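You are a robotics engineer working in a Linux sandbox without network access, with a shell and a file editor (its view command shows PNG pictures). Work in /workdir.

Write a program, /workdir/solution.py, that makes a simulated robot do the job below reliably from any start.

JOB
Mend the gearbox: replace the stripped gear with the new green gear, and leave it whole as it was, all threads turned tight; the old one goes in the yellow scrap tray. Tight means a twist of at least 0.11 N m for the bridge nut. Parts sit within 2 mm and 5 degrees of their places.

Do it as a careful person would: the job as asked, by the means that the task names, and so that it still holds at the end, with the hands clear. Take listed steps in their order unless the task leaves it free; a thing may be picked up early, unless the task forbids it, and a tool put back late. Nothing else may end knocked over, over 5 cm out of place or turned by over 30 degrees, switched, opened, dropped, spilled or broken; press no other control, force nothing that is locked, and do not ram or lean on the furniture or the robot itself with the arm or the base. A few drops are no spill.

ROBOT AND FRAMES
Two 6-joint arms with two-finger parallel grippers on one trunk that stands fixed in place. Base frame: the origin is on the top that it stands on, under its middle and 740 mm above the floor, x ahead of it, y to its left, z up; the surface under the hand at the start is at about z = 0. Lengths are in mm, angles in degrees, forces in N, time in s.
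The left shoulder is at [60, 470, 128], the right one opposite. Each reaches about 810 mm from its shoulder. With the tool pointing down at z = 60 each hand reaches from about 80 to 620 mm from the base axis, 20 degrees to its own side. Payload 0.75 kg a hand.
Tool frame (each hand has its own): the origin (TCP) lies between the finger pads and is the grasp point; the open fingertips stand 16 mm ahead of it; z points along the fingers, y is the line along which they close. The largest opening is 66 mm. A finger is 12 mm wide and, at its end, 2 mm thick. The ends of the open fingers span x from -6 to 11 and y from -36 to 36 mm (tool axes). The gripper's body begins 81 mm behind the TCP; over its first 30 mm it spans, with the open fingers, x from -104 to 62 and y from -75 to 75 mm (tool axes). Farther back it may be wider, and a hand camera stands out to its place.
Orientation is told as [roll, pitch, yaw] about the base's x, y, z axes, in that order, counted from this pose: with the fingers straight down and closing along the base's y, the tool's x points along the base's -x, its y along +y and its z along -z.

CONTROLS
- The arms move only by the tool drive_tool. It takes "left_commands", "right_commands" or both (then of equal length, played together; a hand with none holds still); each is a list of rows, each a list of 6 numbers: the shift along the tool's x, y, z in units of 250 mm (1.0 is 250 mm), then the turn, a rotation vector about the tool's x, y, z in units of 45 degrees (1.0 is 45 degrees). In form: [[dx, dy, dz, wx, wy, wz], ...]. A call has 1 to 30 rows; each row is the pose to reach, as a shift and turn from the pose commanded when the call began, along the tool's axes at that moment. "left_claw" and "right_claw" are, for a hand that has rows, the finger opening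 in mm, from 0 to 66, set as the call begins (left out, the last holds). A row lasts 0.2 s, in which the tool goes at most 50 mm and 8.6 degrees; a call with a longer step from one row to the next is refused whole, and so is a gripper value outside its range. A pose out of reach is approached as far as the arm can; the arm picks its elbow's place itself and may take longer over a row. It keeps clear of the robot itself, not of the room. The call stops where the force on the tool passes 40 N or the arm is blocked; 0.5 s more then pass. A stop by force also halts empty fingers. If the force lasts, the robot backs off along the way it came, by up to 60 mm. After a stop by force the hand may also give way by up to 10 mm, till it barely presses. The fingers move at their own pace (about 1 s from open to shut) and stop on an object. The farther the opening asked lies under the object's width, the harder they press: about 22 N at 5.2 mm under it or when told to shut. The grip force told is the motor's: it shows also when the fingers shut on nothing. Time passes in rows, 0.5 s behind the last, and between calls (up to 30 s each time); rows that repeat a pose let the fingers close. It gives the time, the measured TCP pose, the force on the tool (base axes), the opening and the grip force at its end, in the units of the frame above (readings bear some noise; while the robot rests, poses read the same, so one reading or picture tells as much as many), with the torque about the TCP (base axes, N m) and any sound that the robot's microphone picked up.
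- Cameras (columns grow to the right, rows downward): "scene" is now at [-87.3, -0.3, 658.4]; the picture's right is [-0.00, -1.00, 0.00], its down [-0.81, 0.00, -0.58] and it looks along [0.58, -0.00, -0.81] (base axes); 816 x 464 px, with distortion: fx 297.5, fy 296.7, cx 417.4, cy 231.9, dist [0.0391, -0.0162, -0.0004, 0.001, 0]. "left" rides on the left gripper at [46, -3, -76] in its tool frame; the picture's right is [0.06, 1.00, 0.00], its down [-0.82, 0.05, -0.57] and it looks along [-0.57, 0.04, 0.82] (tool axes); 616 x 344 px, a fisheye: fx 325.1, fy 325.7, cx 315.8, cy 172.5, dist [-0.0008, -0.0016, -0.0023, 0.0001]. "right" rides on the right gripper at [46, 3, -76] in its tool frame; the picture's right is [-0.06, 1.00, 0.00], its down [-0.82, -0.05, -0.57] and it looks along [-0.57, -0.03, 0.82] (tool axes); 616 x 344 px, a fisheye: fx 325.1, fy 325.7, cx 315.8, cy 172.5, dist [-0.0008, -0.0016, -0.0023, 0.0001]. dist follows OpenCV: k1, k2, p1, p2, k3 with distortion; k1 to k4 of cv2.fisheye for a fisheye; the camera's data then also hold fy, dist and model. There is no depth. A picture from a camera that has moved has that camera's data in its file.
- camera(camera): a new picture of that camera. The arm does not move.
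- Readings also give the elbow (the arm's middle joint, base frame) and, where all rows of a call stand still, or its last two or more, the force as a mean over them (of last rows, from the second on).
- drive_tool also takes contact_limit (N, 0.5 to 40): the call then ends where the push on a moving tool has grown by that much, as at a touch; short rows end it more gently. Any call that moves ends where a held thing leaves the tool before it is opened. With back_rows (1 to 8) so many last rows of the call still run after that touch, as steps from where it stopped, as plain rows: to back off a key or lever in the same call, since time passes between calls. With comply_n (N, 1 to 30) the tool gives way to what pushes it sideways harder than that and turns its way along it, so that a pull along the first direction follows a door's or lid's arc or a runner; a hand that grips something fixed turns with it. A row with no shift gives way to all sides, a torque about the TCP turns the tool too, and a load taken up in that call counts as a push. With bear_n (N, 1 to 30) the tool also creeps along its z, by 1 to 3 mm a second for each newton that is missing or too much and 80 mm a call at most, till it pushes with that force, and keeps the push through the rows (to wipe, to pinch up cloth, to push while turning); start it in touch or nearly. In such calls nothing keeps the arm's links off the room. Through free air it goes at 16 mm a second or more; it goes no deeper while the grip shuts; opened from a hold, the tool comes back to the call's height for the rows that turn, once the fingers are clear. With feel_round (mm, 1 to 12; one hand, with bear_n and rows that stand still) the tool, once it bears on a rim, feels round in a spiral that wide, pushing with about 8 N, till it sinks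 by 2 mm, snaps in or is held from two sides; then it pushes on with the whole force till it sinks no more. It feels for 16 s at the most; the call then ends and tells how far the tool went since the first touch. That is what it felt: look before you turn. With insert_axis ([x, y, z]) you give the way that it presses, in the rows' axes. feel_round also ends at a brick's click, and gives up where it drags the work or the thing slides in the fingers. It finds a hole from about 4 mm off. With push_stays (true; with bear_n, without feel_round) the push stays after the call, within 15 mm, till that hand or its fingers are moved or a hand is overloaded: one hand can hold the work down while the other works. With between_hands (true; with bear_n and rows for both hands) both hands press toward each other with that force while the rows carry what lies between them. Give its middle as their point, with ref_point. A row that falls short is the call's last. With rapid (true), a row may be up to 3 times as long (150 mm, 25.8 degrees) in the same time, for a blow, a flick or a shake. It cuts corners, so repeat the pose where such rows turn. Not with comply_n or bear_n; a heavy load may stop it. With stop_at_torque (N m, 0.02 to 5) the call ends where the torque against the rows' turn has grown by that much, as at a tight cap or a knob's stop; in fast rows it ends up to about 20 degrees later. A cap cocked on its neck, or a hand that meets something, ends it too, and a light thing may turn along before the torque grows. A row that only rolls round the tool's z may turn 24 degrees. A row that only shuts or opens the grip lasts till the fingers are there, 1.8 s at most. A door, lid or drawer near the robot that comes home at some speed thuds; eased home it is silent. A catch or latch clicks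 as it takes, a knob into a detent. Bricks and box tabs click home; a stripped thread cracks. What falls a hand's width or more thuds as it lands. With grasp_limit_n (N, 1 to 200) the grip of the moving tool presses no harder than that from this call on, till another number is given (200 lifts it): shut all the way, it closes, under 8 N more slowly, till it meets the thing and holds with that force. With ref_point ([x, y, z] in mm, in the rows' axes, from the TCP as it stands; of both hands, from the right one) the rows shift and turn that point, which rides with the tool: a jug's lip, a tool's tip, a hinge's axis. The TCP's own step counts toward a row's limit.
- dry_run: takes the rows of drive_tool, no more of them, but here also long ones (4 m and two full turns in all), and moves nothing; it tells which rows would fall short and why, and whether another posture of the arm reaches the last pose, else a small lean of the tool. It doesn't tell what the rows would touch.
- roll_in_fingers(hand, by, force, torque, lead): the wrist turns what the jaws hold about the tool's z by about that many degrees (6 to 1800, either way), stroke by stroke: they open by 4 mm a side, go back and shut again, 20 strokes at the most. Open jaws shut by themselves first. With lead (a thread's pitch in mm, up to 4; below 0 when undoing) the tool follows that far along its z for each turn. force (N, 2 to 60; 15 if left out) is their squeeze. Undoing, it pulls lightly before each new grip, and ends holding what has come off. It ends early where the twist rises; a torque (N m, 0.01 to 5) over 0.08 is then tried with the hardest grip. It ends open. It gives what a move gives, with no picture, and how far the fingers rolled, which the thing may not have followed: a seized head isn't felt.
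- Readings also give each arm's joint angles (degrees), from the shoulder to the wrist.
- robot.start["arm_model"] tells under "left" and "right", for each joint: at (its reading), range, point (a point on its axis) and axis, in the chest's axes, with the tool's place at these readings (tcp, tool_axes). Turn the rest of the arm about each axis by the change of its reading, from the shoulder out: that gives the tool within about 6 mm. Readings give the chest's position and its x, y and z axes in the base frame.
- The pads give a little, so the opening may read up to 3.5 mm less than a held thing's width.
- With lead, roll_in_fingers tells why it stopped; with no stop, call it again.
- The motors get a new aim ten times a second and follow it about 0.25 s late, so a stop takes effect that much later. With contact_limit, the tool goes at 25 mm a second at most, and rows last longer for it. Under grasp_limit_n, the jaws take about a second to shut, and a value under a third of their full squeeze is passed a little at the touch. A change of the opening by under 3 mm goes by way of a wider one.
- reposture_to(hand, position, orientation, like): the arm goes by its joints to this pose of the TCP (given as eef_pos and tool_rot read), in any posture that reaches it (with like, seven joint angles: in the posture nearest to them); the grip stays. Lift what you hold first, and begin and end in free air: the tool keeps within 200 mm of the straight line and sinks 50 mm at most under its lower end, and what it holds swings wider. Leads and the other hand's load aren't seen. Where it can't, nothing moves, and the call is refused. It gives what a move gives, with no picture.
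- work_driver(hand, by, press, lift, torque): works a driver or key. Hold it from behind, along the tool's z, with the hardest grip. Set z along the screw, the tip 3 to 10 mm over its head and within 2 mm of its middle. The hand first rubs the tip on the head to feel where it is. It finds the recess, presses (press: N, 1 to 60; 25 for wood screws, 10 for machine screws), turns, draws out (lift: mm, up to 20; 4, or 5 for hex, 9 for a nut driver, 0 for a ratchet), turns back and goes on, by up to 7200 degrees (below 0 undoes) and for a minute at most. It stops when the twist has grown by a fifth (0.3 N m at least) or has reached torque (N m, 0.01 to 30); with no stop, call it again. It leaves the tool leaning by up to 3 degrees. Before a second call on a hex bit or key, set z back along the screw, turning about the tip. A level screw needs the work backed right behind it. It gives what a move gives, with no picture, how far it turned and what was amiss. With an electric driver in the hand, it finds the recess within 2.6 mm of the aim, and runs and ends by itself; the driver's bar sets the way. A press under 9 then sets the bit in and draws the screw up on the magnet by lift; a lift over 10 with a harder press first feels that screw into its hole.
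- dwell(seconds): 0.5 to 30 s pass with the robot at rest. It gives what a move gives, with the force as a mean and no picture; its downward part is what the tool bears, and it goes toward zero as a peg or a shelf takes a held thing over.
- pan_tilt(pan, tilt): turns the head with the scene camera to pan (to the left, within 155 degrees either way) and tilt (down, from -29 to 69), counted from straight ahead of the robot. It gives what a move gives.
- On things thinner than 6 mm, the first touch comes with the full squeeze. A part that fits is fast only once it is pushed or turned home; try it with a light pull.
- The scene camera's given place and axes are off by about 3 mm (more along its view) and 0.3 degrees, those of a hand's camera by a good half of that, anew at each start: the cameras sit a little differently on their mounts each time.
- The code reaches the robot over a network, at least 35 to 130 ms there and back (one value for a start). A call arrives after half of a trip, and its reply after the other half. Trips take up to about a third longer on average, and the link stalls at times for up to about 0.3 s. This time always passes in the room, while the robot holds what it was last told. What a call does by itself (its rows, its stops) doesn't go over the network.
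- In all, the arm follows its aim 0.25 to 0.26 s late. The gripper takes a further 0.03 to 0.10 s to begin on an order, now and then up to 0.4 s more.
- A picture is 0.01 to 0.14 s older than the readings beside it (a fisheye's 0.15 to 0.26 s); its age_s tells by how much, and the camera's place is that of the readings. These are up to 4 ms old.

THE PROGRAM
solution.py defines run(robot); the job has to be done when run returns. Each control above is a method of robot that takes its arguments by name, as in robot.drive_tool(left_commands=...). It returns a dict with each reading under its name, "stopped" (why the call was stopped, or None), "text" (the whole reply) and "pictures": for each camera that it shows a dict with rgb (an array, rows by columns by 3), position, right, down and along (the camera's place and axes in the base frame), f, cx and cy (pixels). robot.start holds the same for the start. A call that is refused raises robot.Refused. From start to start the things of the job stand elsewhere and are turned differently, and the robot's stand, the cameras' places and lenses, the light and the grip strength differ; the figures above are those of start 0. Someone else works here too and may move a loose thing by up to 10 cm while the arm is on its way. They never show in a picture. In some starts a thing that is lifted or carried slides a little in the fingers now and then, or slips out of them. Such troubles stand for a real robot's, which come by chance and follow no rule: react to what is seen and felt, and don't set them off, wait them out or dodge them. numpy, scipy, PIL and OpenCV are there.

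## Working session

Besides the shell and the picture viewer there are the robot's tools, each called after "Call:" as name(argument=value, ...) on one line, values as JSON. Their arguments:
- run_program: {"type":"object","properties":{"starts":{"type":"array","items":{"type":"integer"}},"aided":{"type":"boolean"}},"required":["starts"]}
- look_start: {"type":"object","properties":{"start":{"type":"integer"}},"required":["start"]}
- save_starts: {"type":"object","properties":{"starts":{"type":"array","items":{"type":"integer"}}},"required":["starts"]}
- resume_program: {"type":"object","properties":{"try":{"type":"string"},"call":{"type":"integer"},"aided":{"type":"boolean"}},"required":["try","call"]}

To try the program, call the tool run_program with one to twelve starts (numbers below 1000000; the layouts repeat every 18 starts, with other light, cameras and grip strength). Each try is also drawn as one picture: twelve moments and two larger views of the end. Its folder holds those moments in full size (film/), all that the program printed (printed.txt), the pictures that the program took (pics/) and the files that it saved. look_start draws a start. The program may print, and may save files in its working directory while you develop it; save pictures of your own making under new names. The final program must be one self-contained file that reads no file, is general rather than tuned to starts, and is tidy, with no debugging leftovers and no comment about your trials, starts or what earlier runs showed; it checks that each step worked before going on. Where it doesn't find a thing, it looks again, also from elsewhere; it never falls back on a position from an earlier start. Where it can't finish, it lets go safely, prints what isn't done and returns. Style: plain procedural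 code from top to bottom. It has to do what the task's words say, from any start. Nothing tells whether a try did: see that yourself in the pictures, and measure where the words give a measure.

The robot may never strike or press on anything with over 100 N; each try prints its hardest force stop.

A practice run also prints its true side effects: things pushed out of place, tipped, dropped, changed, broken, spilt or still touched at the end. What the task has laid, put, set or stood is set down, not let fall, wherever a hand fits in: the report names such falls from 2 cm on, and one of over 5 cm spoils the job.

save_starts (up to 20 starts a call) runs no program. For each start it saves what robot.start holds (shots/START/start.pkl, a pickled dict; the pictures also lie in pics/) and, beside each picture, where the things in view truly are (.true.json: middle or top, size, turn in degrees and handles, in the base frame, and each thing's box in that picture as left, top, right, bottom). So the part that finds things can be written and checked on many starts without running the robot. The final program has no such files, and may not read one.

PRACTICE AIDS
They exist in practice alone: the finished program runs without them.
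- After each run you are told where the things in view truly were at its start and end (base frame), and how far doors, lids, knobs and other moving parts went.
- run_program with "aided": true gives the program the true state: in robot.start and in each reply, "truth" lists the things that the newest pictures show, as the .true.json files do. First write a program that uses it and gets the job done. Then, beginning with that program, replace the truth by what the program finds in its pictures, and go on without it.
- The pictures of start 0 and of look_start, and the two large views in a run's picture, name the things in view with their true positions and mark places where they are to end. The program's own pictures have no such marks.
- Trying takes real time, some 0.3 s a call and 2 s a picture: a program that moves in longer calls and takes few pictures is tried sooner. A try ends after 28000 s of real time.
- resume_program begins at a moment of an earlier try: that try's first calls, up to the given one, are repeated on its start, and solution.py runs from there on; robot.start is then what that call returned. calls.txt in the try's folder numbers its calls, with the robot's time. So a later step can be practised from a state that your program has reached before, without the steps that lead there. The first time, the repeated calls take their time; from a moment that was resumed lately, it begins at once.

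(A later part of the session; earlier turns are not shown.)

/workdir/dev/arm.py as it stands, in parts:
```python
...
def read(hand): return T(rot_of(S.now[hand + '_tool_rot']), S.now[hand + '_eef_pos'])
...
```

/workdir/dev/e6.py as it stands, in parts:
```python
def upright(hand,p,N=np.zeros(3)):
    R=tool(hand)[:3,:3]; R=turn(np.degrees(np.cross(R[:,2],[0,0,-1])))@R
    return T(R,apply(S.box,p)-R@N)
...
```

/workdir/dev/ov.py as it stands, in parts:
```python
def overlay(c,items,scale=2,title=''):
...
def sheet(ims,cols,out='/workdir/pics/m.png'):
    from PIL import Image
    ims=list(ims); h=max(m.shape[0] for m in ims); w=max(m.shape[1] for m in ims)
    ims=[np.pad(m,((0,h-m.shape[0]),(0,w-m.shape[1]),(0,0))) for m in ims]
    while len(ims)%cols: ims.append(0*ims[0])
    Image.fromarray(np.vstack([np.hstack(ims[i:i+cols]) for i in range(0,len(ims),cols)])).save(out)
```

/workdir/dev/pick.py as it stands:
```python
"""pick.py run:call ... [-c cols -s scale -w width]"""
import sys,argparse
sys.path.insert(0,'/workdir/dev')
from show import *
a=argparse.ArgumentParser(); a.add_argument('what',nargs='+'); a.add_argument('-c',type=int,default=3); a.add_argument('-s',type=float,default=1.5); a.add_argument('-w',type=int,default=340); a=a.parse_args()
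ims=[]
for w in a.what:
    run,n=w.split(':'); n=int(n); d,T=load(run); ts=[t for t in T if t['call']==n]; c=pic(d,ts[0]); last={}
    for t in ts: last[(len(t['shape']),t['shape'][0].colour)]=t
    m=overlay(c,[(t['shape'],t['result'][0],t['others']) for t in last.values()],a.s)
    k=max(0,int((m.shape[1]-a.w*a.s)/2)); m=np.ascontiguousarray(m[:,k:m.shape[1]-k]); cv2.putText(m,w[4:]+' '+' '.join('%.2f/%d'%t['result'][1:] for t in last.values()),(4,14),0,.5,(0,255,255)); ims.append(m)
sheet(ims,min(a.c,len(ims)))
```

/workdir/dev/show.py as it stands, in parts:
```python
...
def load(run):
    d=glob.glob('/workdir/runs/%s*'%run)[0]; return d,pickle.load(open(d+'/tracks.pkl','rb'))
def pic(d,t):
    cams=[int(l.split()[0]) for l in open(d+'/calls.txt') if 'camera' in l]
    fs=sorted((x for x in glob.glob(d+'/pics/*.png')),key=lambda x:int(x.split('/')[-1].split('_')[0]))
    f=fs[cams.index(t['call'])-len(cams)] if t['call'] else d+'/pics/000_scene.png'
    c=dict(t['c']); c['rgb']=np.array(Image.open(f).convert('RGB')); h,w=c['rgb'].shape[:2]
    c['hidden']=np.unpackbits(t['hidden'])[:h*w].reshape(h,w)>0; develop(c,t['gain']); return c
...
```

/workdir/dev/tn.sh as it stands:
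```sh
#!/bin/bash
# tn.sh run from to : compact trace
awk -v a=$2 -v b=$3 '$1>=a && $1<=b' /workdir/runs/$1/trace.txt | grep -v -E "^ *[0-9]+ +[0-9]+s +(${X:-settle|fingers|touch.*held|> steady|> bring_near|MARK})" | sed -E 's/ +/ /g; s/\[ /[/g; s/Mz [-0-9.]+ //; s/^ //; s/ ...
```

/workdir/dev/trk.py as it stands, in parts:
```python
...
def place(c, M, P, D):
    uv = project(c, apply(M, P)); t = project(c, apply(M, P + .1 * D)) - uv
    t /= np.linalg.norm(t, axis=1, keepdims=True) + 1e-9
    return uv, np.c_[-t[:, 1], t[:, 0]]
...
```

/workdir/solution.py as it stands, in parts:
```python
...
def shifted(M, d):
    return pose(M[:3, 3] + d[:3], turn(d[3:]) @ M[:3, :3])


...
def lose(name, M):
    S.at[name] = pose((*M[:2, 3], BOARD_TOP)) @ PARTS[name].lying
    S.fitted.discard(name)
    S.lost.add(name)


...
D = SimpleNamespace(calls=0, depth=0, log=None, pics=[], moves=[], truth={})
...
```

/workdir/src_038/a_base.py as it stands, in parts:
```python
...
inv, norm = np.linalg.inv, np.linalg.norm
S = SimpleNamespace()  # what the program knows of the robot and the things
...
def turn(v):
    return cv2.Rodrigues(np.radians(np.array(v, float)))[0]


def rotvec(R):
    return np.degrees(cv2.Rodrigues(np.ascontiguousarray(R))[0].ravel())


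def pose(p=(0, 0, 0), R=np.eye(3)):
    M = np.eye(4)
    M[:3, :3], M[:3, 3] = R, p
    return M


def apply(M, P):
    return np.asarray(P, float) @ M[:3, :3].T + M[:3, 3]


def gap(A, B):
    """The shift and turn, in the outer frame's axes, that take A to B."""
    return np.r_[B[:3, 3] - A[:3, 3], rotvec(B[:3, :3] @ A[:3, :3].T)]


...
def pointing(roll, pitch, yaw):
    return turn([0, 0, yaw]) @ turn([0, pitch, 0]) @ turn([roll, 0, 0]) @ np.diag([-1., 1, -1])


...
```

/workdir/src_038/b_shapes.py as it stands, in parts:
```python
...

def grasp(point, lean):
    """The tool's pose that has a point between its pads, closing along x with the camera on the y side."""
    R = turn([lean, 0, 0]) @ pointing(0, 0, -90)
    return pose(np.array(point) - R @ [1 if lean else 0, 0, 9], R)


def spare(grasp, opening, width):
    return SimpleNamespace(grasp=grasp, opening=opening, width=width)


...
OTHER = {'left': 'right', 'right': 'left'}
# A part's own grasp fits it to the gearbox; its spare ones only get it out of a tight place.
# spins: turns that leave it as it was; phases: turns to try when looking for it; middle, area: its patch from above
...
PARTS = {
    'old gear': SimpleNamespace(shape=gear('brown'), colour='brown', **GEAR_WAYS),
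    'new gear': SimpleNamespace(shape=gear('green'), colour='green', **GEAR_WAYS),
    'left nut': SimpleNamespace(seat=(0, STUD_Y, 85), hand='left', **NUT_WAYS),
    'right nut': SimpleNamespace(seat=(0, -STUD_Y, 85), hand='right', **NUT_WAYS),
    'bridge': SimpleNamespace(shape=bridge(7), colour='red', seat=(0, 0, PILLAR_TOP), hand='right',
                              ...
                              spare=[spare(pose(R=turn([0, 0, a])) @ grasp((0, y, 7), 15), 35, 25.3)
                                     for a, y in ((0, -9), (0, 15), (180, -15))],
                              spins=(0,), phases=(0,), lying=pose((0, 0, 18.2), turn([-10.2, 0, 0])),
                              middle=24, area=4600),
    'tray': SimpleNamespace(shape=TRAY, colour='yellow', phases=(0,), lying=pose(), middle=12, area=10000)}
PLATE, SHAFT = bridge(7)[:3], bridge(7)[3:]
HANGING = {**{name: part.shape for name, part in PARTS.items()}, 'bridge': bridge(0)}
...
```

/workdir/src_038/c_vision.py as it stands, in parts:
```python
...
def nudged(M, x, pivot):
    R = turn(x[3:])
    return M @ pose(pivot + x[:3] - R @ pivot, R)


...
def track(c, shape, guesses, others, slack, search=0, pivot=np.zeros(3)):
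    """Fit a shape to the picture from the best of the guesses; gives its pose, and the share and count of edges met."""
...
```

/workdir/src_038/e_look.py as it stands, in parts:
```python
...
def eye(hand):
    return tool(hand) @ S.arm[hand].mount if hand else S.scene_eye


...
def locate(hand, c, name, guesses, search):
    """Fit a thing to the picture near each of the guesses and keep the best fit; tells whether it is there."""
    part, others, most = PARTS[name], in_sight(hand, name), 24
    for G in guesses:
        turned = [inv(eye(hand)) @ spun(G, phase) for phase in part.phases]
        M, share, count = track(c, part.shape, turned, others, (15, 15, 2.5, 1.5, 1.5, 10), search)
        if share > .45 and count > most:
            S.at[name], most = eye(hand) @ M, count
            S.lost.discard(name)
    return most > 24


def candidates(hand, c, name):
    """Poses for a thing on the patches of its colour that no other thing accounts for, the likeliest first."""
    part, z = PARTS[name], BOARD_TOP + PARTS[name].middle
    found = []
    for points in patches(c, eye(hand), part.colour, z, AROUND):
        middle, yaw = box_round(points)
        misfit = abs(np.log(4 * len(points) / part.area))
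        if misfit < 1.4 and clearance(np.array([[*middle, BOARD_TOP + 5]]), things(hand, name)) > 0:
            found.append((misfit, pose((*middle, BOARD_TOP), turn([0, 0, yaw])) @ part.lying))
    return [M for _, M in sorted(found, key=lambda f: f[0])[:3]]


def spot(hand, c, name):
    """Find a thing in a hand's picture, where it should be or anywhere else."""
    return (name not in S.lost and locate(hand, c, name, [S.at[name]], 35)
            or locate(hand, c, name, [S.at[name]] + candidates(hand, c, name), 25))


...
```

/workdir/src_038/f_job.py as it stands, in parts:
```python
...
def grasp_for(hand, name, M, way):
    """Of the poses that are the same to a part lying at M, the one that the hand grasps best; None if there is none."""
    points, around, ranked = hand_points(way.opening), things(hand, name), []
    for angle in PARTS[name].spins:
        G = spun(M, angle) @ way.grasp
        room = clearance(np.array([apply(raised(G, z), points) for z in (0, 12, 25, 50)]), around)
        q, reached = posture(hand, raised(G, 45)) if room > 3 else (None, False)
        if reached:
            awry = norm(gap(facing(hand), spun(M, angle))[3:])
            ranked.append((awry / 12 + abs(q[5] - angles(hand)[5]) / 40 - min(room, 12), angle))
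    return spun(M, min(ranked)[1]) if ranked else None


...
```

View /workdir/pics/m.png

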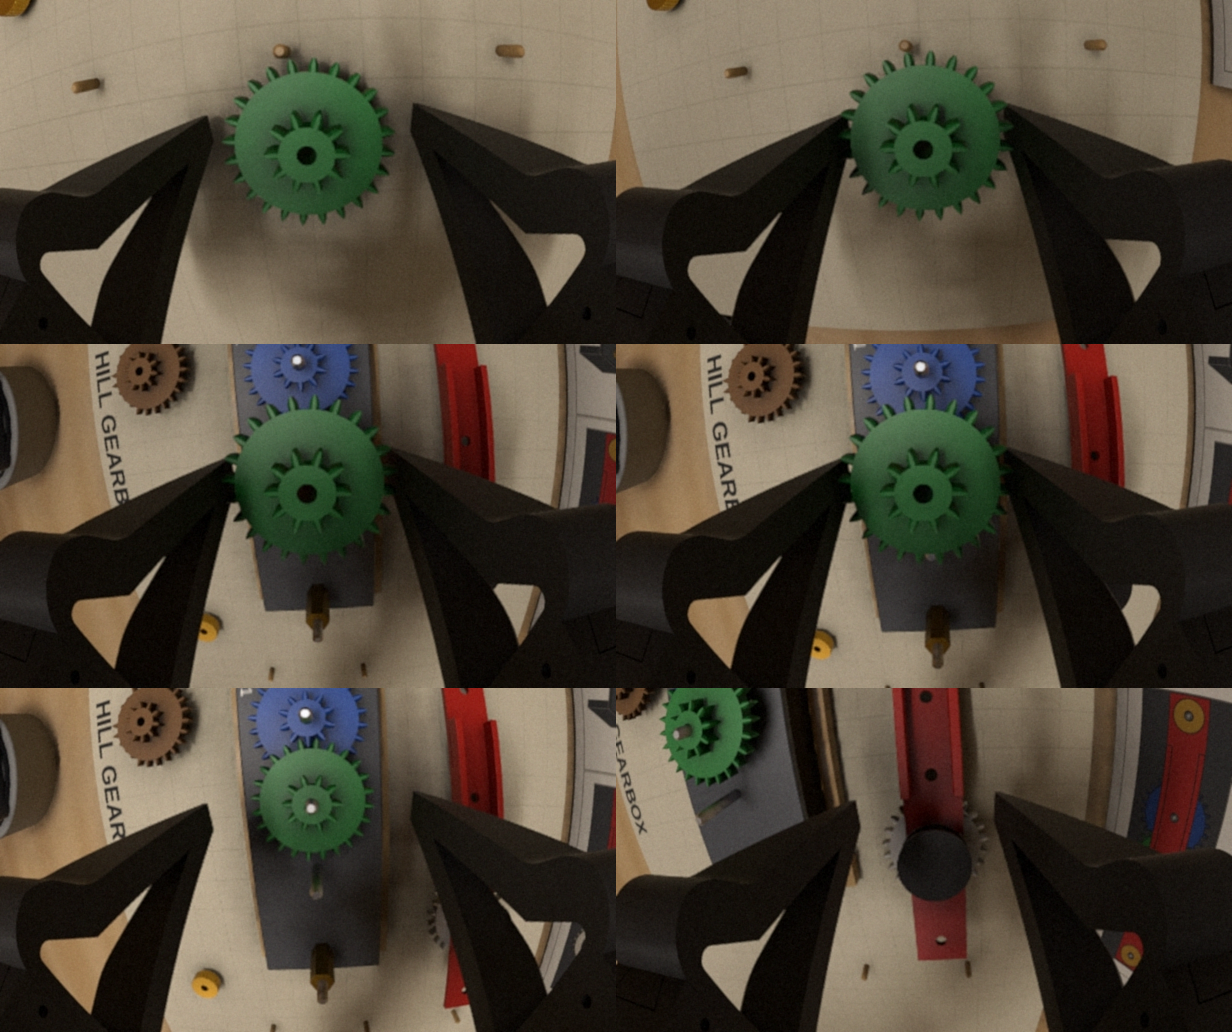

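```bash
cd /workdir && cat dev/ov.py; python3 dev/pick.py 039_start162:303 039_start162:312 039_start162:319 039_start162:322 039_start162:329 039_start162:333 -c 3 -s 1.3 -w 400
```

```text
def overlay(c,items,scale=2,title=''):
    im=cv2.resize(np.clip(c['soft'],0,255).astype(np.uint8) if 0 else (255*(c['rgb']/255.)**.7).astype(np.uint8),None,fx=scale,fy=scale,interpolation=cv2.INTER_CUBIC)
    for shape,M,others in items:
        P,D,A,B=visible(c,shape,M,others)
        if len(P)<1: continue
        uv,n=drawn(c,M,P,D); off,w=find_edges(c,uv,n,A,B,2)
        for p,o,k in zip(uv,off,w):
            cv2.circle(im,tuple(np.rint((p+.5)*scale-.5).astype(int).tolist()),1,(0,255,0) if k>0 and abs(o)<1 else (255,0,255),-1)
    if c['model']=='fisheye': im=np.ascontiguousarray(im[::-1,::-1])
    cv2.putText(im,title,(4,14),0,.5,(0,255,255))
    return im
def sheet(ims,cols,out='/workdir/pics/m.png'):
    from PIL import Image
    ims=list(ims); h=max(m.shape[0] for m in ims); w=max(m.shape[1] for m in ims)
    ims=[np.pad(m,((0,h-m.shape[0]),(0,w-m.shape[1]),(0,0))) for m in ims]
    while len(ims)%cols: ims.append(0*ims[0])
    Image.fromarray(np.vstack([np.hstack(ims[i:i+cols]) for i in range(0,len(ims),cols)])).save(out)
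```

View /workdir/pics/m.png

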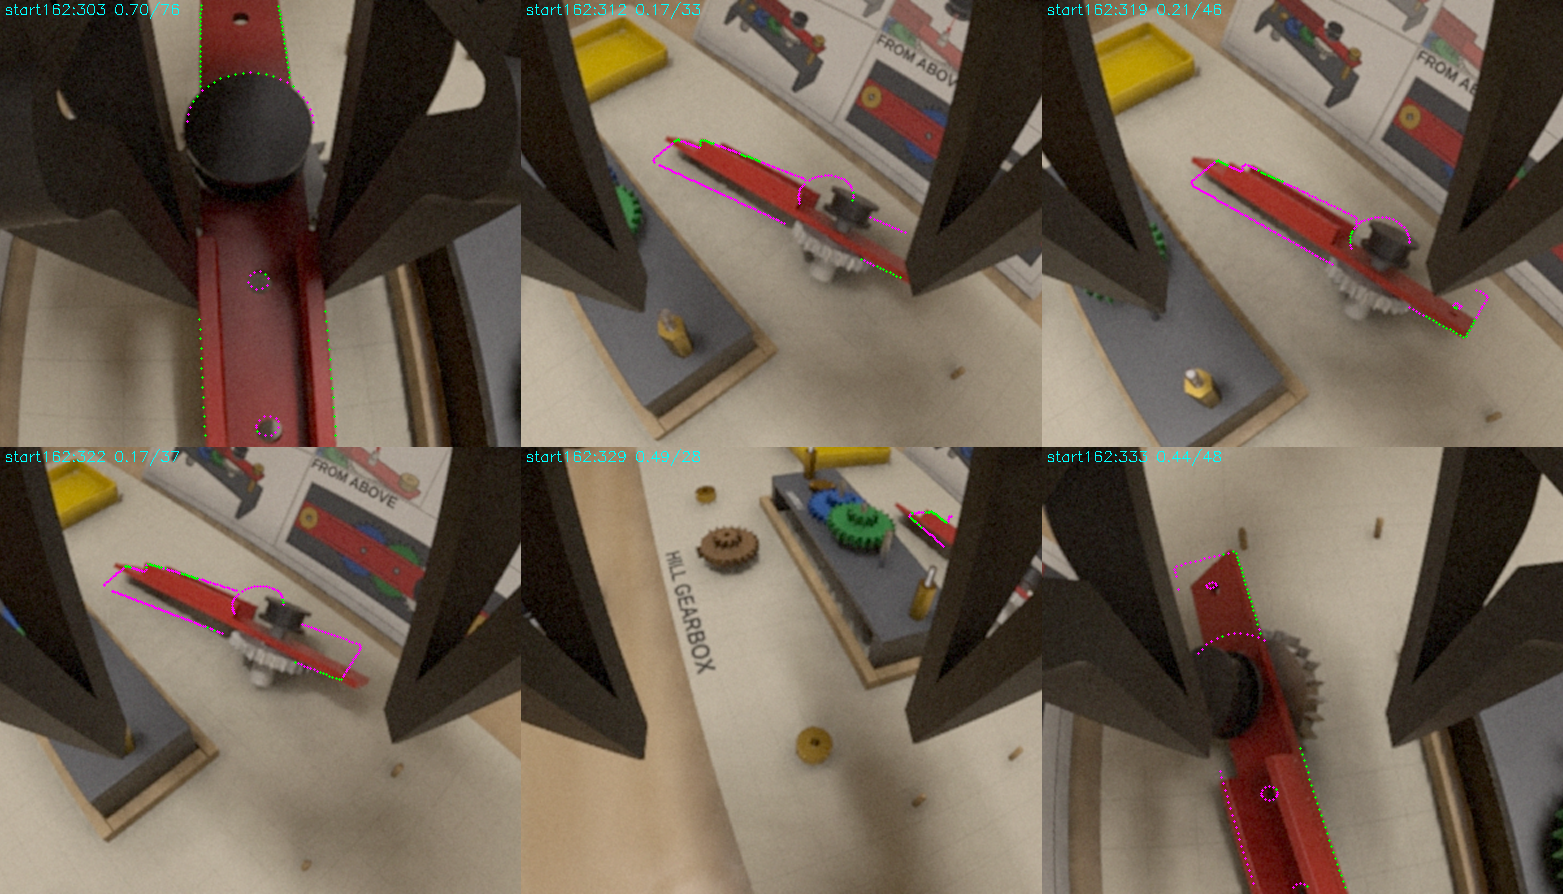

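```bash
cd /workdir && cat > dev/tip.py <<'E'
import sys,time
sys.path.insert(0,'/workdir/dev')
from show import *
np.set_printoptions(precision=1,suppress=True,linewidth=200)
part=PARTS['bridge']
rests=[part.lying]+[pose((-5*s,0,20.2),turn([-6.7,0,0])@turn([0,41*s,0])) for s in (1,-1)]
d,T=load(sys.argv[1]); ims=[]
calls=[int(x) for x in sys.argv[2:]]
for n in calls:
    ts=[t for t in T if t['call']==n and len(t['shape'])==len(part.shape)]
    if not ts: continue
    c=pic(d,ts[0]); board=[M for s,M in ts[0]['others'] if len(s)==1 and s[0].colour==0][0]; eye=inv(board)
    out=[];best=None
    for t in ts:
        G0=eye@t['guesses'][0]
        row=[]
        for R in rests:
            G=G0@inv(part.lying)@R
            slack=np.sqrt(np.array([[15,15,2.5],[1.5,1.5,10]])**2@G[:3,:3]**2).ravel()
            M,share,count=track(c,part.shape,[board@G],t['others'],slack,25)
            row.append('%.2f/%d'%(share,count))
            if share>.45 and (best is None or count>best[0]): best=(count,M,share)
        out.append(' '.join(row))
    if best:
        W=eye@best[1]
        print(n,' | '.join(out),apply(W,[0,0,7]),W[:3,2].round(2)*100)
        m=overlay(c,[(part.shape,best[1],ts[0]['others'])],1.3,str(n)); ims.append(m[:,140:-140])
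    else: print(n,' | '.join(out))
sheet(ims[:6],3)
E
python3 dev/tip.py 039_start162 312 319 322 325 329 333 337 344 347 353 360 289 293 297
```

```text
312 0.39/79 0.90/180 0.13/30 | 0.18/36 0.90/183 0.42/59 [104.7 -43.9  41.4] [64. 19. 74.]
319 0.19/42 0.85/192 0.07/17 | 0.21/45 0.88/199 0.20/44 [105.5 -43.9  40.6] [65. 19. 73.]
322 0.35/75 0.74/175 0.19/29 | 0.17/37 0.89/211 0.24/49 [104.5 -42.7  41.6] [64. 19. 74.]
325 0.10/20 0.73/141 0.10/19 | 0.16/34 0.73/144 0.22/48 [105.5 -44.4  43.4] [65. 20. 74.]
329 0.49/28 0.95/42 0.77/24 [ 92.  -48.3  47.5] [66. 16. 74.]
333 0.10/13 0.12/15 0.16/22 | 0.10/13 0.12/15 0.16/22 | 0.43/45 0.93/100 0.42/49 [104.9 -46.   41.4] [64. 19. 74.]
337 0.17/38 0.15/32 0.10/23 | 0.14/31 0.93/199 0.47/68 [105.1 -43.4  40.7] [65. 19. 74.]
344 0.14/32 0.67/142 0.13/30 | 0.23/49 0.88/199 0.21/45 [105.1 -43.9  41. ] [65. 19. 73.]
347 0.14/30 0.14/32 0.09/20 | 0.17/36 0.93/217 0.22/44 [104.  -43.1  41.7] [64. 19. 74.]
353 0.35/19 0.88/23 0.24/10 [102.5 -47.3  50.7] [66. 15. 74.]
360 0.13/17 0.87/109 0.16/21 | 0.13/17 0.87/109 0.16/21 | 0.34/42 0.85/108 0.38/50 [105.  -45.2  42.4] [65. 18. 74.]
289 0.79/116 0.55/81 0.27/37 [ 88.7 -39.2  45.6] [-0. 18. 98.]
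293 0.80/111 0.49/71 0.24/34 [ 89.1 -39.4  45.7] [-2. 18. 98.]
297 0.82/93 0.34/47 0.60/71 [ 88.9 -39.6  45.5] [-2. 18. 98.]
```

View /workdir/pics/m.png

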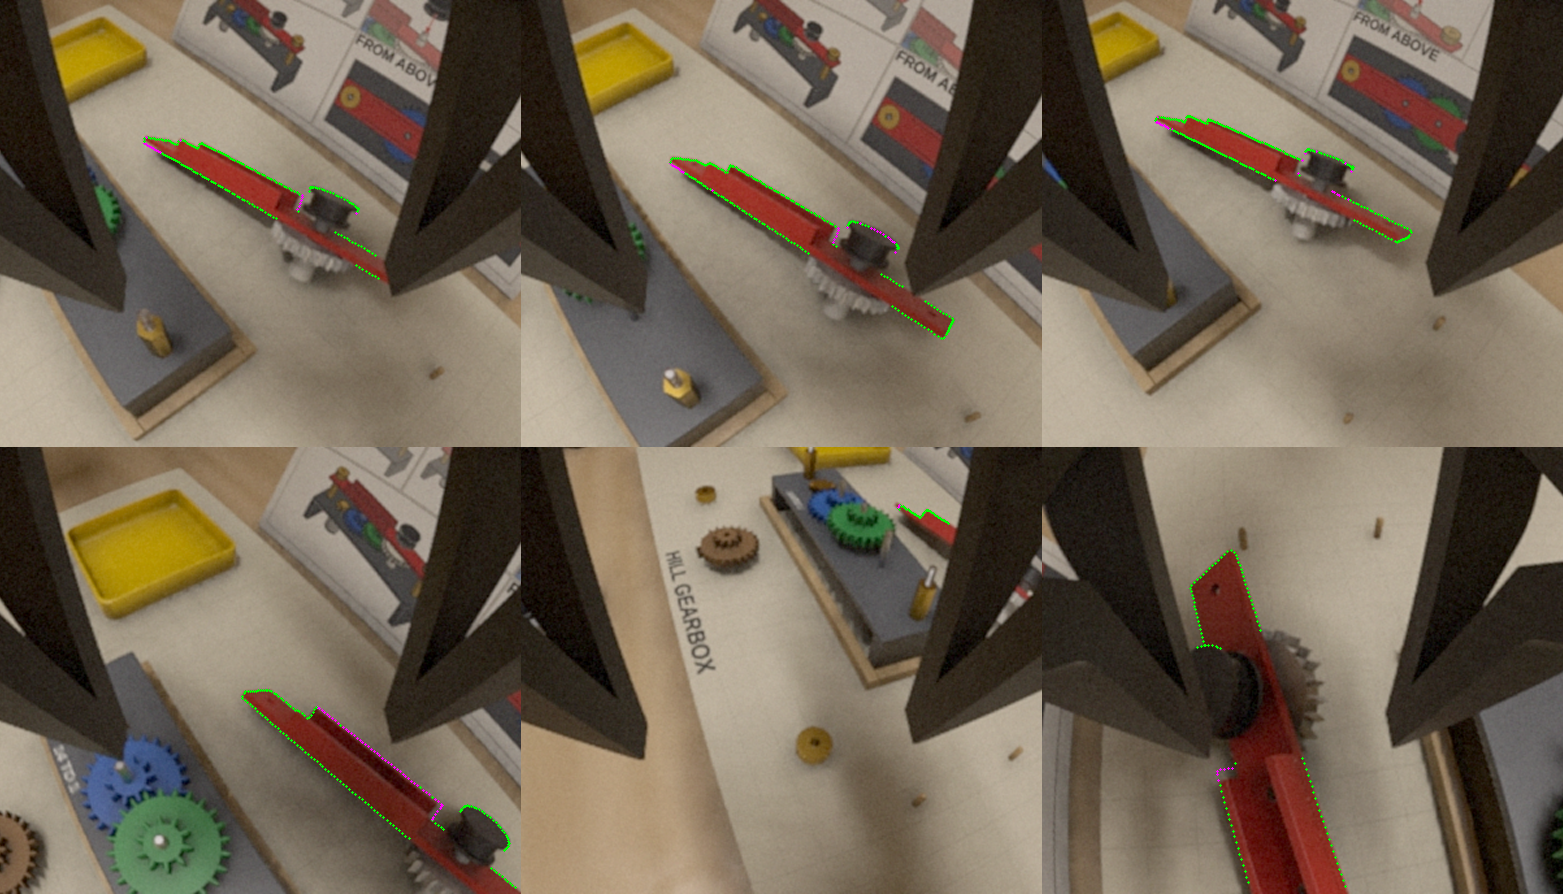

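```bash
cd /workdir && python3 - <<'E'
import re
def sub(f,a,b):
    s=open(f).read(); assert s.count(a)==1,(f,a,s.count(a)); open(f,'w').write(s.replace(a,b))
sub('src/b_shapes.py','''def grasp(point, lean):
    """The tool's pose that has a point between its pads, closing along x with the camera on the y side."""
    R = turn([lean, 0, 0]) @ pointing(0, 0, -90)''','''def grasp(point, lean, roll=0):
    """The tool's pose that has a point between its pads, closing along x with the camera on the y side."""
    R = turn([0, roll, 0]) @ turn([lean, 0, 0]) @ pointing(0, 0, -90)''')
sub('src/b_shapes.py','''                                     for a, y in ((0, -9), (0, 15), (180, -15))],
''','''                                     for a, y in ((0, -9), (0, 15), (180, -15))]
                              + [spare(grasp((0, 0, 7), 15, roll), 44, 28) for roll in (-28, 28)],
''')
sub('src/b_shapes.py','''PLATE, SHAFT = ''','''# The bridge lies on the white gear's hub, or else tipped on to that gear's rim.
TIPPED = {'bridge': [pose((-5 * side, 0, 20.2), turn([-6.7, 0, 0]) @ turn([0, 41 * side, 0])) for side in (1, -1)]}
PLATE, SHAFT = ''')
sub('src/b_shapes.py',"its spare ones only get it out of a tight place.","its spare ones get it out of a tight place or set it upright.")
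sub('src/e_look.py','''        M, share, count = track(c, part.shape, turned, others, (15, 15, 2.5, 1.5, 1.5, 10), search)
''','''        slack = np.sqrt(np.square([[15, 15, 2.5], [1.5, 1.5, 10]]) @ G[:3, :3] ** 2).ravel()
        M, share, count = track(c, part.shape, turned, others, slack, search)
''')
sub('src/e_look.py','''turn([0, 0, yaw])) @ part.lying))''','''turn([0, 0, yaw]))))''')
sub('src/e_look.py','''    """Poses for a thing on the patches''','''    """Places for a thing on the patches''')
sub('src/e_look.py','''    return (name not in S.lost and locate(hand, c, name, [S.at[name]], 35)
            or locate(hand, c, name, [S.at[name]] + candidates(hand, c, name), 25))
''','''    if name not in S.lost and locate(hand, c, name, [S.at[name]], 35):
        return True
    rests = [PARTS[name].lying] + TIPPED.get(name, [])
    return locate(hand, c, name, [S.at[name]] + [M @ R for M in candidates(hand, c, name) for R in rests], 25)
''')
sub('src/f_job.py',"if room > 3 else (None, False)","if room > 3 and abs(G[2, 1]) < .55 else (None, False)")
E
python3 dev/build.py 6 6 039_start162
```

```text
/workdir/runs/039_start162/mark6.pkl call 286
```

```bash
cd /workdir && cat >> solution.py <<'E'
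_b2 = begin
def begin(robot):
    _b2(robot); D.calls = 305
    a = S.arm['right']; a.aim = shifted(a.read, a.sag); lose('bridge', S.at['bridge'])
E
tail -5 solution.py > dev/fix305.py; cat dev/fix305.py
```

```text
    print('time %.0f calls %d' % (S.now['time_s'], D.calls))
_b2 = begin
def begin(robot):
    _b2(robot); D.calls = 305
    a = S.arm['right']; a.aim = shifted(a.read, a.sag); lose('bridge', S.at['bridge'])
```

Call:
resume_program(try="039_start162", call=305, aided=true)

```text
start 162: the program ran to its end; ended at 591 s after 108 calls; force stops 0; side effects: gb frame is still touched; picture: runs/040_start162/film.png
truly, at the start (base frame, mm): blue gear middle [250.0, -13.0, 62.0], turned -90.0 degrees; green gear middle [286.0, -258.0, 30.0], turned 105.0 degrees; white gear middle [250.0, -82.0, 77.0], turned -90.0 degrees; bearing bridge middle [250.0, -40.0, 88.0], turned -90.0 degrees; bridge nut middle [250.0, 50.0, 91.0], turned -90.0 degrees; bridge nut middle [250.0, -130.0, 91.0], turned -90.0 degrees; output pulley middle [250.0, -82.0, 99.0], turned -90.0 degrees; stripped gear middle [250.0, -47.0, 66.0], turned -90.0 degrees; yellow scrap tray top [335.0, 175.0, 22.0], turned -90.0 degrees; motor pinion middle [250.0, 22.0, 59.0], turned to 0.0 degrees (shut 0.0, open 360.0); yellow scrap tray middle [335.0, 175.0, 29.0], turned -90.0 degrees; gearbox frame middle [250.0, -40.0, 56.0], turned -90.0 degrees; cream project board middle [265.0, -40.0, 16.0], turned -90.0 degrees; gearbox leaflet middle [542.0, -32.0, 133.0], turned -89.0 degrees
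truly, at the end (base frame, mm): blue gear middle [250.0, -13.0, 62.0], turned -90.0 degrees; green gear middle [250.0, -47.0, 66.0], turned 105.0 degrees; white gear middle [250.0, -81.0, 77.0], turned -80.0 degrees; bearing bridge middle [250.0, -39.0, 88.0], turned -90.0 degrees; bridge nut middle [163.0, 98.0, 24.0], turned 75.0 degrees; bridge nut middle [162.0, -179.0, 24.0], turned 73.0 degrees; output pulley middle [250.0, -81.0, 99.0], turned -80.0 degrees; stripped gear middle [161.0, 1.0, 30.0], turned -90.0 degrees; motor pinion middle [250.0, 22.0, 59.0], turned to -0.0 degrees (shut 0.0, open 360.0); gearbox frame middle [250.0, -40.0, 56.0], turned -90.0 degrees; cream project board middle [265.0, -40.0, 16.0], turned -90.0 degrees; yellow scrap tray middle [335.0, 175.0, 29.0], turned -90.0 degrees; gearbox leaflet middle [542.0, -32.0, 133.0], turned -89.0 degrees
truly, parts that move: motor pinion turns from 0 (shut) to 360 (open) degrees: 0 at the start, 0 to 0 on the way, -0 at the end
Setback: the bridge does not go on
time 590 calls 413
```

```bash
cd /workdir && X="fingers|touch.*held|MARK" W=200 dev/tn.sh 040_start162 300 375
```

```text
306 STEP 6 fit_bridge bridge
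306 > search right bridge
307 touch [5.7 89.8 99.8] yaw -90.1 F[-0.5 0.2 -2.6] w 41.8
310 travel left -> [0.6 367.1 202.3] yaw -0.7 F[3.5 -0.9 0.7] w 41.8
312 travel right 66.0 -> [28. -123.7 168.8] yaw 53.6 F[0.2 0.1 2.1] w 66.0
313 TRUE   bearing bridge [105, -44, 43] y-80 t42; 
313 locate right bridge 25.0 -> True 0.35/74 0.15/30 0.91/186 0.38/58 [100.2 -45. 35.8][-9.2 41.2 8. ]
313 > pick right bridge
315 travel right 44.0 -> [111.4 -43.1 98.9] yaw -83.0 F[0.3 0.8 2.2] w 44.0
316 locate right bridge 35.0 -> True 0.87/141 [100.4 -47.2 37.8][-9.3 41.6 7.4]
320 settle right 1.5 -> [107.1 -47.6 72.7] yaw -84.0 F[4.9 4.6 0.3] w 44.0
321 locate right bridge 15.0 -> True 0.85/131 [100.4 -46.4 38.5][-9.3 41.8 7.2]
322 settle right 1.0 -> [107.8 -47.1 67.1] yaw -84.0 F[-0.2 -1.5 1.4] w 44.0
324 locate right bridge 8.0 -> True 0.81/106 [100.6 -46.7 38.6][-9.6 42. 7.2]
326 settle right 1.2 3.0 -> [108. -47.2 52.5] yaw -83.6 F[-1.8 -1.6 0.8] w 44.0
327 take right bridge -> [107.9 -47.4 52.4] yaw -83.5 F[-0.4 0.5 0.5] w 28.2 held [100.6 -46.7 38.6][-9.6 42. 7.2]
329 TRUE  bearing bridge [103, -45, 65] y-80 t43; 
329 inspect right -> 0.67/78 0.67/78 0.66/77 0.65/76 off [-0.4 -0.9 1.1 -0.5 -0.1 0. ]
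329 > set_down right
332 travel right -> [103.6 16.8 85.7] yaw -83.4 F[-0.1 0.3 1.1] w 28.2 held [108.1 18.1 69.7][-10.1 -0.2 -0.5]
333 TRUE  bearing bridge [106, 22, 78] y-91 t11; 
333 inspect right -> 0.71/61 0.74/64 0.70/62 0.71/61 off [-0.7 -1.1 1.4 -0.5 -0. -0.4]
335 settle right 1.5 -> [102.9 18.2 63.7] yaw -83.5 F[-2. -3.3 -0.2] w 28.2 held [107.6 19.5 47.3][-10.5 0. -0.1]
337 let_go right 41.2 -> [104.3 20.3 52.3] yaw -83.2 F[-0.6 -2.8 -1. ] w 41.1
339 TRUE  bearing bridge [106, 25, 44] y-91 t11; 
339 locate right bridge 35.0 -> True 0.75/113 [108.2 19. 35.2][-10. 0.8 -0.4]
339 > pick right bridge
342 travel right 44.0 -> [109.7 11.7 98.8] yaw -90.2 F[-0.1 1.2 2.4] w 44.2
343 locate right bridge 35.0 -> True 0.78/114 [106.3 21.5 37.9][-10.4 1.1 -0.7]
345 settle right 1.5 -> [106.4 13.1 76.4] yaw -90.8 F[0.1 0.9 1.9] w 44.2
346 locate right bridge 15.0 -> True 0.78/112 [106.6 22. 38.6][-10.3 1.6 -0.8]
348 settle right 1.0 -> [107.1 12.5 69.2] yaw -91.3 F[1.2 0.8 1.9] w 44.2
350 locate right bridge 8.0 -> True 0.78/92 [106. 21.4 37.8][-10.5 2.1 -0.9]
350 settle right 1.2 3.0 -> [106.7 11.7 52.3] yaw -91.2 F[0.2 0.9 0.8] w 44.2
351 take right bridge -> [106.3 12.6 52.2] yaw -91.3 F[2.1 3.4 0.8] w 25.5 held [106. 21.4 37.8][-10.5 2.1 -0.9]
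353 TRUE  bearing bridge [104, 24, 65] y-91 t11; 
353 inspect right -> 0.65/70 0.65/70 0.65/70 0.66/71 off [0.3 -0.3 -1.2 -0. -0.1 -0. ]
353 > steady left
355 travel left 42.0 -> [0. 116.8 140. ] yaw -90.2 F[0.8 -0.2 2.3] w 41.8
356 TRUE  bearing bridge [105, 24, 67] y-91 t11; 
356 sight left -> True 0.98/185 err [-3.2 -1.2 -2.6 1.2 -5.1 -3.5]
357 settle left 2.0 -> [-1.4 93. 115.8] yaw -89.6 F[-2.5 3.7 1.8] w 41.8
360 settle left 2.0 -> [0.9 90.8 85.5] yaw -89.9 F[1.6 -3.2 -0.2] w 41.8
361 TRUE  bearing bridge [106, 25, 69] y-91 t11; 
361 sight left -> True 0.91/114 err [-5.1 -1.6 -3. 1.1 -5. -3.7]
362 settle left 1.2 -> [-1. 91.7 80.4] yaw -90.0 F[-1.1 1. 0.8] w 41.8
363 touch [1.6 86.5 73.1] yaw -89.9 F[-0.7 0.4 12.2] w 41.8
366 travel right -> [-1. -13.2 145.2] yaw -90.0 F[0.4 0.4 1.4] w 25.5 held [-1.1 -0.6 133. ][0.1 -0.3 0. ]
367 TRUE   bearing bridge [-1, -2, 142] y-90 t17; 
367 inspect right -> 0.12/13 0.21/25 0.39/48 0.33/34 off [0.3 -0.3 -1.2 -0. -0.1 -0. ]
367 > guide_white_gear right
368 settle right 1.2 -> [-1. -12.7 135.3] yaw -89.9 F[0.6 0.5 1. ] w 25.5 held [-1.2 -0.2 123.1][-0.2 -0.1 0.1]
369 TRUE  bearing bridge [-1, -1, 132] y-90 t17; 
369 inspect right -> 0.14/17 0.41/48 0.39/47 0.13/14 off [0.3 -0.3 -1.2 -0. -0.1 -0. ]
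373 settle right -> [0. -13.4 135.5] yaw -89.9 F[-0.5 -1.8 -0.4] w 25.5 held [-0.2 -0.8 123.4][0.2 -0.2 0.1]
```

```bash
cd /workdir && X="fingers|MARK" W=200 dev/tn.sh 040_start162 373 420; python3 dev/pick.py 040_start162:353 040_start162:367 040_start162:369 -c 3 -s 1.3 -w 400
```

```text
373 settle right -> [0. -13.4 135.5] yaw -89.9 F[-0.5 -1.8 -0.4] w 25.5 held [-0.2 -0.8 123.4][0.2 -0.2 0.1]
376 settle right 0.8 3.0 -> [0. -12.4 126.1] yaw -89.8 F[-0.2 -0.4 0.3] w 25.5 held [-0.2 0.2 114. ][0.2 -0.1 0.2]
377 TRUE  bearing bridge [-1, -1, 123] y-90 t13; 
377 rise right -> -1.7 0.38/12 0.26/9 0.05/2 0.03/1
378 touch [0.8 -9.7 119.8] yaw -90.0 F[1.7 3.3 5.8] w 25.5 held [0.6 3. 107.8][0.9 -0.3 -0.1]
378 lower right 102.5 -0.3 -0.6 -> 107.8 [0.8 -9.7 119.8] yaw -90.0 F[1.7 3.3 5.8] w 25.5 held [0.6 3. 107.8][0.9 -0.3 -0.1]
379 touch [0. -11.3 137. ] yaw -90.1 F[0.4 -0.6 -3.4] w 25.5 held [-0.2 1.3 124.9][0.3 -0.3 -0.1]
379 SETBACK the bridge does not go on
379 STEP 6 fit_bridge bridge
379 > steady left
382 travel right -> [0.3 -11.9 146. ] yaw -90.2 F[-0.1 0.7 0.8] w 25.5 held [0. 0.6 133.8][-0.1 0.3 -0.1]
383 TRUE  bearing bridge [0, 0, 142] y-90 t8; 
383 inspect right -> 0.70/83 0.71/82 0.69/85 0.70/81 off [0.4 -1.7 -1. -6.7 -0.1 -0.2]
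383 > guide_white_gear right
385 settle right 1.2 -> [0.4 -13.6 135.7] yaw -90.3 F[0.2 -0.3 -2.7] w 25.5 held [0.1 -1.4 121.9][-0.3 0. -0.1]
386 TRUE  bearing bridge [0, -2, 130] y-91 t1; 
386 inspect right -> 0.71/84 0.69/85 0.66/82 0.71/84 off [-0.2 -1.7 -1.5 -7. -0.1 0.2]
390 settle right -> [-0.8 -13.3 136.6] yaw -89.6 F[-0.9 -2. -1.6] w 25.5 held [-0.6 -1.1 123.2][-0.2 -0.1 0.2]
393 settle right 0.8 3.0 -> [-0.4 -13.4 126.3] yaw -89.7 F[-1.3 -1.3 -1.1] w 25.5 held [-0.1 -1.2 112.9][-0.1 -0.1 0.1]
394 TRUE  bearing bridge [-1, -2, 121] y-90 t1; 
394 rise right -> 0.4 0.94/30 0.97/31 0.06/2 0.07/2
395 touch [0.4 -12.2 117.1] yaw -89.8 F[-0.3 0.1 1.4] w 25.5 held [0.7 0.1 103.8][0.1 -0.2 0. ]
395 lower right 102.5 -0.3 -0.6 -> 103.7 [0.4 -12.2 117.1] yaw -89.8 F[-0.3 0.1 1.4] w 25.5 held [0.7 0.1 103.8][0.1 -0.2 0. ]
398 settle right 1.2 -> [0.3 -11.9 111.8] yaw -89.7 F[0.4 -0.1 0.2] w 25.5 held [0.6 0.4 98.5][0.1 -0.2 0.1]
399 TRUE  bearing bridge [0, 0, 106] y-90 t1; 
399 inspect right -> 0.70/81 0.66/79 0.66/79 0.70/81 off [0.2 -1.7 -2.4 -7.6 -0. -0. ]
403 settle right -> [1. -12.1 112.1] yaw -89.7 F[1.6 3.8 -1.6] w 25.5 held [0.9 0. 99.5][-0.1 -0.3 0.3]
403 > feel_in right 95.0 9.0
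404 touch [0. -12.2 99.7] yaw -90.1 F[0.5 1. 1.1] w 25.5 held [-0.1 -0.2 87.1][-0.2 0. -0.1]
405 touch [-0.3 -11.9 98.1] yaw -90.2 F[2.2 3.4 -1.1] w 25.5 held [-0.4 0.2 85.6][0. 0. -0.2]
405 lower right 86.0 -0.3 -0.6 -> 85.55 [-0.3 -11.9 98.1] yaw -90.2 F[2.2 3.4 -1.1] w 25.5 held [-0.4 0.2 85.6][0. 0. -0.2]
406 touch [0.2 -11. 93.6] yaw -90.1 F[-0.5 -2.6 12. ] w 25.5 held [0. 1.2 81.1][0.3 0. -0.1]
406 lower right 75.0 -0.3 -0.6 -> 81.11 [0.2 -11. 93.6] yaw -90.1 F[-0.5 -2.6 12. ] w 25.5 held [0. 1.2 81.1][0.3 0. -0.1]
407 let_go right 31.0 -> [0.5 -11.3 91.2] yaw -90.2 F[-0.5 -0.3 -1.3] w 31.5
408 TRUE  bearing bridge [0, 1, 88] y-90 t0; 
408 end_rise -> 1.0
411 travel right 66.0 -> [0.1 -11.5 122.1] yaw -89.9 F[2.7 4.7 0.2] w 66.0
412 rise right -> 0.6 0.95/35 0.95/35 0.30/11 0.22/8
412 rise right -> 0.3 0.68/48 0.66/47 0.68/48 0.66/47
413 end_rise -> 1.0
```

View /workdir/pics/m.png

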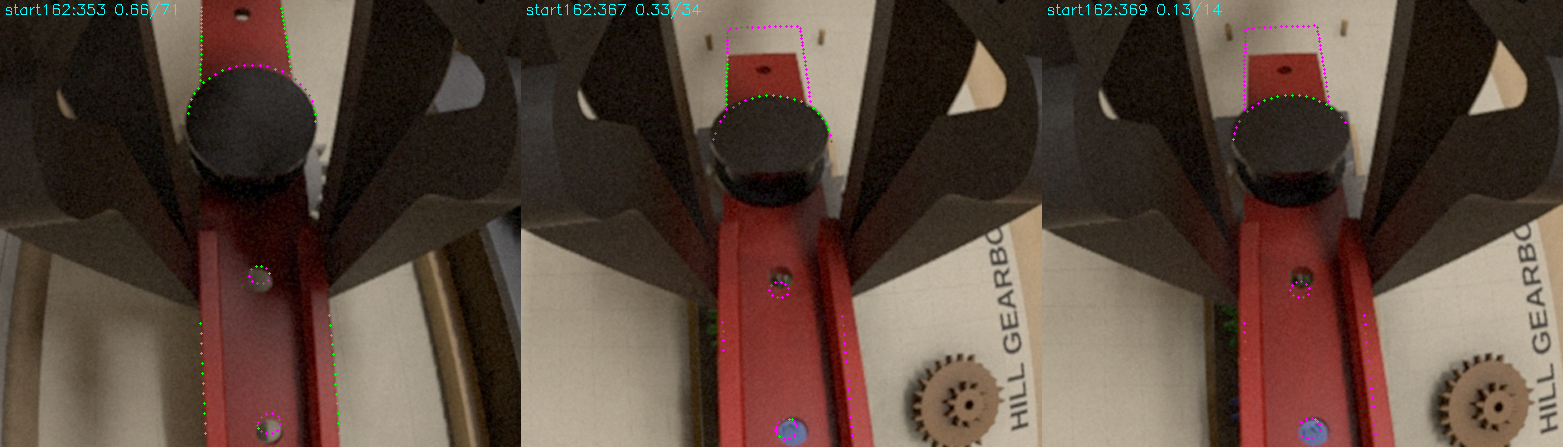

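```bash
cd /workdir && cat > dev/piv.py <<'E'
import sys,time
sys.path.insert(0,'/workdir/dev')
from show import *
np.set_printoptions(precision=1,suppress=True,linewidth=200)
d,T=load(sys.argv[1]); ims=[]
for n in [int(x) for x in sys.argv[2:]]:
    t=[t for t in T if t['call']==n and t['slack'][2]==5][0]; c=pic(d,t); G0=t['guesses'][0]; row=[]; best=None; t0=time.time()
    for tilt in (-30,-24,-18,-12,-6,0,6,12,18,24,30):
        G=nudged(G0,np.array([0,0,0,tilt,0,0.]),np.array([0,-9,5.]))
        M,share,count=track(c,t['shape'],[G],t['others'],t['slack'],0,t['pivot'])
        row.append('%d:%.2f/%d(%.0f)'%(tilt,share,count,rotvec((inv(G0)@M)[:3,:3])[0]))
        if best is None or count>best[0]: best=count,M
    print(n,' '.join(row),'%.1fs'%(time.time()-t0)); print('   ',gap(np.eye(4),inv(G0)@best[1]))
    ims.append(overlay(c,[(t['shape'],best[1],t['others'])],1.3,str(n))[:,140:-140])
sheet(ims,3)
E
python3 dev/piv.py 040_start162 353 367 369 383; grep -h "inspect" runs/03[379]*/trace.txt | awk '{m=0; for(i=6;i<=9;i++){split($i,a,"/"); if(a[1]>m)m=a[1]}; if(m<=.55) print}' | cut -c1-140 | head -40; grep -h inspect runs/03[379]*/trace.txt | wc -l
```

```text
353 -30:0.12/11(-30) -24:0.24/22(-22) -18:0.24/20(-15) -12:0.72/78(-1) -6:0.71/76(-0) 0:0.65/70(0) 6:0.53/57(2) 12:0.48/53(6) 18:0.26/33(11) 24:0.13/15(22) 30:0.12/13(29) 0.7s
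    [-0.3  2.5  0.1 -1.   0.1  0.1]
367 -30:0.04/3(-29) -24:0.05/3(-23) -18:0.10/6(-17) -12:0.08/6(-11) -6:0.09/8(-5) 0:0.12/13(1) 6:0.82/93(17) 12:0.82/93(17) 18:0.74/85(17) 24:0.73/84(17) 30:0.64/71(17) 0.8s
    [ 0.4  2.1  3.3 16.6 -0.   0. ]
369 -30:0.06/4(-29) -24:0.00/0(-24) -18:0.08/5(-17) -12:0.05/4(-11) -6:0.07/6(-5) 0:0.14/17(2) 6:0.80/86(17) 12:0.81/87(17) 18:0.80/87(17) 24:0.74/79(17) 30:0.20/21(26) 0.7s
    [ 0.3  1.5  2.7 16.7 -0.1 -0. ]
383 -30:0.09/6(-31) -24:0.02/2(-24) -18:0.12/9(-17) -12:0.11/8(-11) -6:0.25/21(-5) 0:0.70/83(7) 6:0.70/85(7) 12:0.65/81(7) 18:0.60/74(8) 24:0.42/51(13) 30:0.09/10(30) 0.7s
    [-0.1  1.  -0.   6.9 -0.1  0.2]
 235  340s   inspect right -> 0.55/16 0.06/2 0.03/1 0.55/16 off [  1.8   1.7  -2.    1.5  -3.  120.5]
 449  604s  inspect right -> 0.55/12 0.42/11 0.41/11 0.55/12 off [-0.2  0.4  1.3  1.2 -0.1 -0.5]
 722  993s   inspect left -> 0.50/101 0.52/107 0.55/113 0.52/106 off [-1.   1.3 -0.6 -0.   0.5  0.1]
 588  849s   inspect left -> 0.50/102 0.51/106 0.51/105 0.49/102 off [-1.1  2.  -0.2  0.4  0.6  0.1]
 678  950s   inspect left -> 0.52/109 0.53/110 0.52/110 0.50/104 off [-0.1 -0.8 -0.6 -0.3  0.1  0.4]
 630  913s   inspect left -> 0.46/99 0.50/108 0.49/104 0.50/106 off [-1.  -0.8  0.5  0.5 -0.1 -3.3]
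 411  562s  inspect right -> 0.47/40 0.45/38 0.28/26 0.48/40 off [ 0.2  1.9 -2.7  7.1  0.1  0.5]
 427  579s  inspect right -> 0.52/37 0.51/36 0.39/28 0.51/36 off [-0.2  2.9  1.1 11.9  0.1  0.9]
 566  753s  inspect right -> 0.11/7 0.09/7 0.16/13 0.37/26 off [-0.3  2.1 -1.9 14.7  0.   0.5]
 569  755s  inspect right -> 0.19/12 0.08/6 0.09/7 0.31/21 off [-0.3  2.1 -1.9 14.7  0.   0.5]
 579  767s  inspect right -> 0.22/14 0.03/2 0.05/3 0.26/17 off [-0.3  2.1 -1.9 14.7  0.   0.5]
 688  993s   inspect left -> 0.46/96 0.45/93 0.09/21 0.10/21 off [-0.   0.8  0.3 -0.4  0.2 -6.2]
 639  884s   inspect left -> 0.12/24 0.08/16 0.04/9 0.02/4 off [-0.9  1.7 -1.  -0.1  0.2  0.1]
 587  855s   inspect left -> 0.47/99 0.51/106 0.49/103 0.46/96 off [-0.1 -1.6 -1.6 -1.2  0.3  0.3]
 699  970s   inspect left -> 0.47/100 0.46/99 0.43/90 0.46/98 off [-0.   1.1  1.6  0.5  0.   0. ]
 406  530s  inspect right -> 0.44/11 0.46/12 0.43/12 0.48/12 off [-0.2  0.4  1.1 -0.7  0.1 -0.4]
 642  872s   inspect left -> 0.49/104 0.11/23 0.08/18 0.49/103 off [-1.6  1.1 -0.8 -0.2  0.3 -6.3]
 621  890s   inspect left -> 0.41/88 0.42/92 0.39/84 0.42/90 off [-0.1 -0.6 -1.8 -0.2 -0.3  0.1]
 596  832s   inspect left -> 0.51/106 0.50/104 0.52/106 0.49/100 off [-1.7 -1.  -1.1 -0.5  0.4  0.2]
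 399  564s  inspect right -> 0.52/13 0.38/10 0.43/12 0.44/11 off [-0.2  1.4  2.1  0.5 -0.2 -0.2]
 620  858s   inspect left -> 0.46/93 0.49/100 0.47/95 0.46/93 off [-1.   1.2 -0.9 -0.1  0.3  0.1]
 633  860s   inspect left -> 0.49/98 0.52/106 0.49/100 0.48/97 off [-0.9  0.8  0.2  0.   0.2  0.4]
 649  922s   inspect left -> 0.46/99 0.49/105 0.51/110 0.47/102 off [-0.2  0.3 -1.1  0.7 -0.3  0.3]
 634  892s   inspect left -> 0.43/93 0.45/97 0.49/105 0.44/95 off [-0.2 -0.9 -0.   0.5  0.  -0.2]
 691  930s   inspect left -> 0.47/96 0.49/99 0.52/107 0.49/99 off [-1.6 -0.3  0.7  0.7  0.2  0.2]
 666  964s   inspect left -> 0.43/90 0.45/95 0.42/87 0.41/86 off [-0.2 -0.  -0.2  1.   0.1 -0. ]
 590  858s   inspect left -> 0.53/109 0.52/106 0.53/109 0.53/109 off [-1.5 -1.1 -0.4  0.2  0.5 -1.5]
 609  895s   inspect left -> 0.44/87 0.43/85 0.43/87 0.43/86 off [-1.7 -0.3  0.1  0.4  0.4  0.2]
 679  926s   inspect left -> 0.49/100 0.47/96 0.49/101 0.48/98 off [-1.6 -0.7  1.2  0.9 -0.1 -0.6]
 624  942s   inspect left -> 0.48/103 0.53/114 0.48/102 0.49/106 off [-0.  -1.1 -0.6 -0.5  0.2 -0.1]
 389  511s   inspect right -> 0.53/45 0.46/42 0.48/46 0.52/44 off [0.1 0.7 3.4 4.5 0.7 0. ]
 450  578s  inspect right -> 0.48/12 0.44/12 0.45/13 0.52/14 off [-0.2  0.5 -0.5  1.3  0.1  0.8]
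 717  952s   inspect left -> 0.54/116 0.55/118 0.55/118 0.55/119 off [-0.2 -0.2 -0.9  0.7  0.2  0.2]
 726  970s   inspect left -> 0.46/100 0.47/101 0.44/95 0.43/93 off [-0.2  0.2 -0.9  1.5  0.2 -0. ]
 376  548s  inspect right -> 0.46/13 0.29/8 0.41/12 0.43/12 off [-0.4  0.8 -0.1  0.5  0.2 -0.1]
 600  902s   inspect left -> 0.42/89 0.42/87 0.43/91 0.41/87 off [-0.2 -0.1  0.4 -0.5  0.2 -0. ]
 730 1001s   inspect left -> 0.50/105 0.52/111 0.54/113 0.50/104 off [-0.1  1.5 -0.5  0.1  0.2 -0.2]
 732  997s   inspect left -> 0.47/102 0.47/101 0.43/94 0.47/101 off [-0.1  0.1 -1.2  0.7 -0.1  0.3]
 505  699s  inspect left -> 0.52/16 0.35/11 0.31/10 0.52/16 off [ 0.  -0.9  0.1 -0.5 -0.1 -0.7]
 643  886s   inspect left -> 0.49/96 0.49/97 0.48/94 0.46/91 off [-1.5 -0.5 -1.8  0.5  0.1  1.4]
744
```

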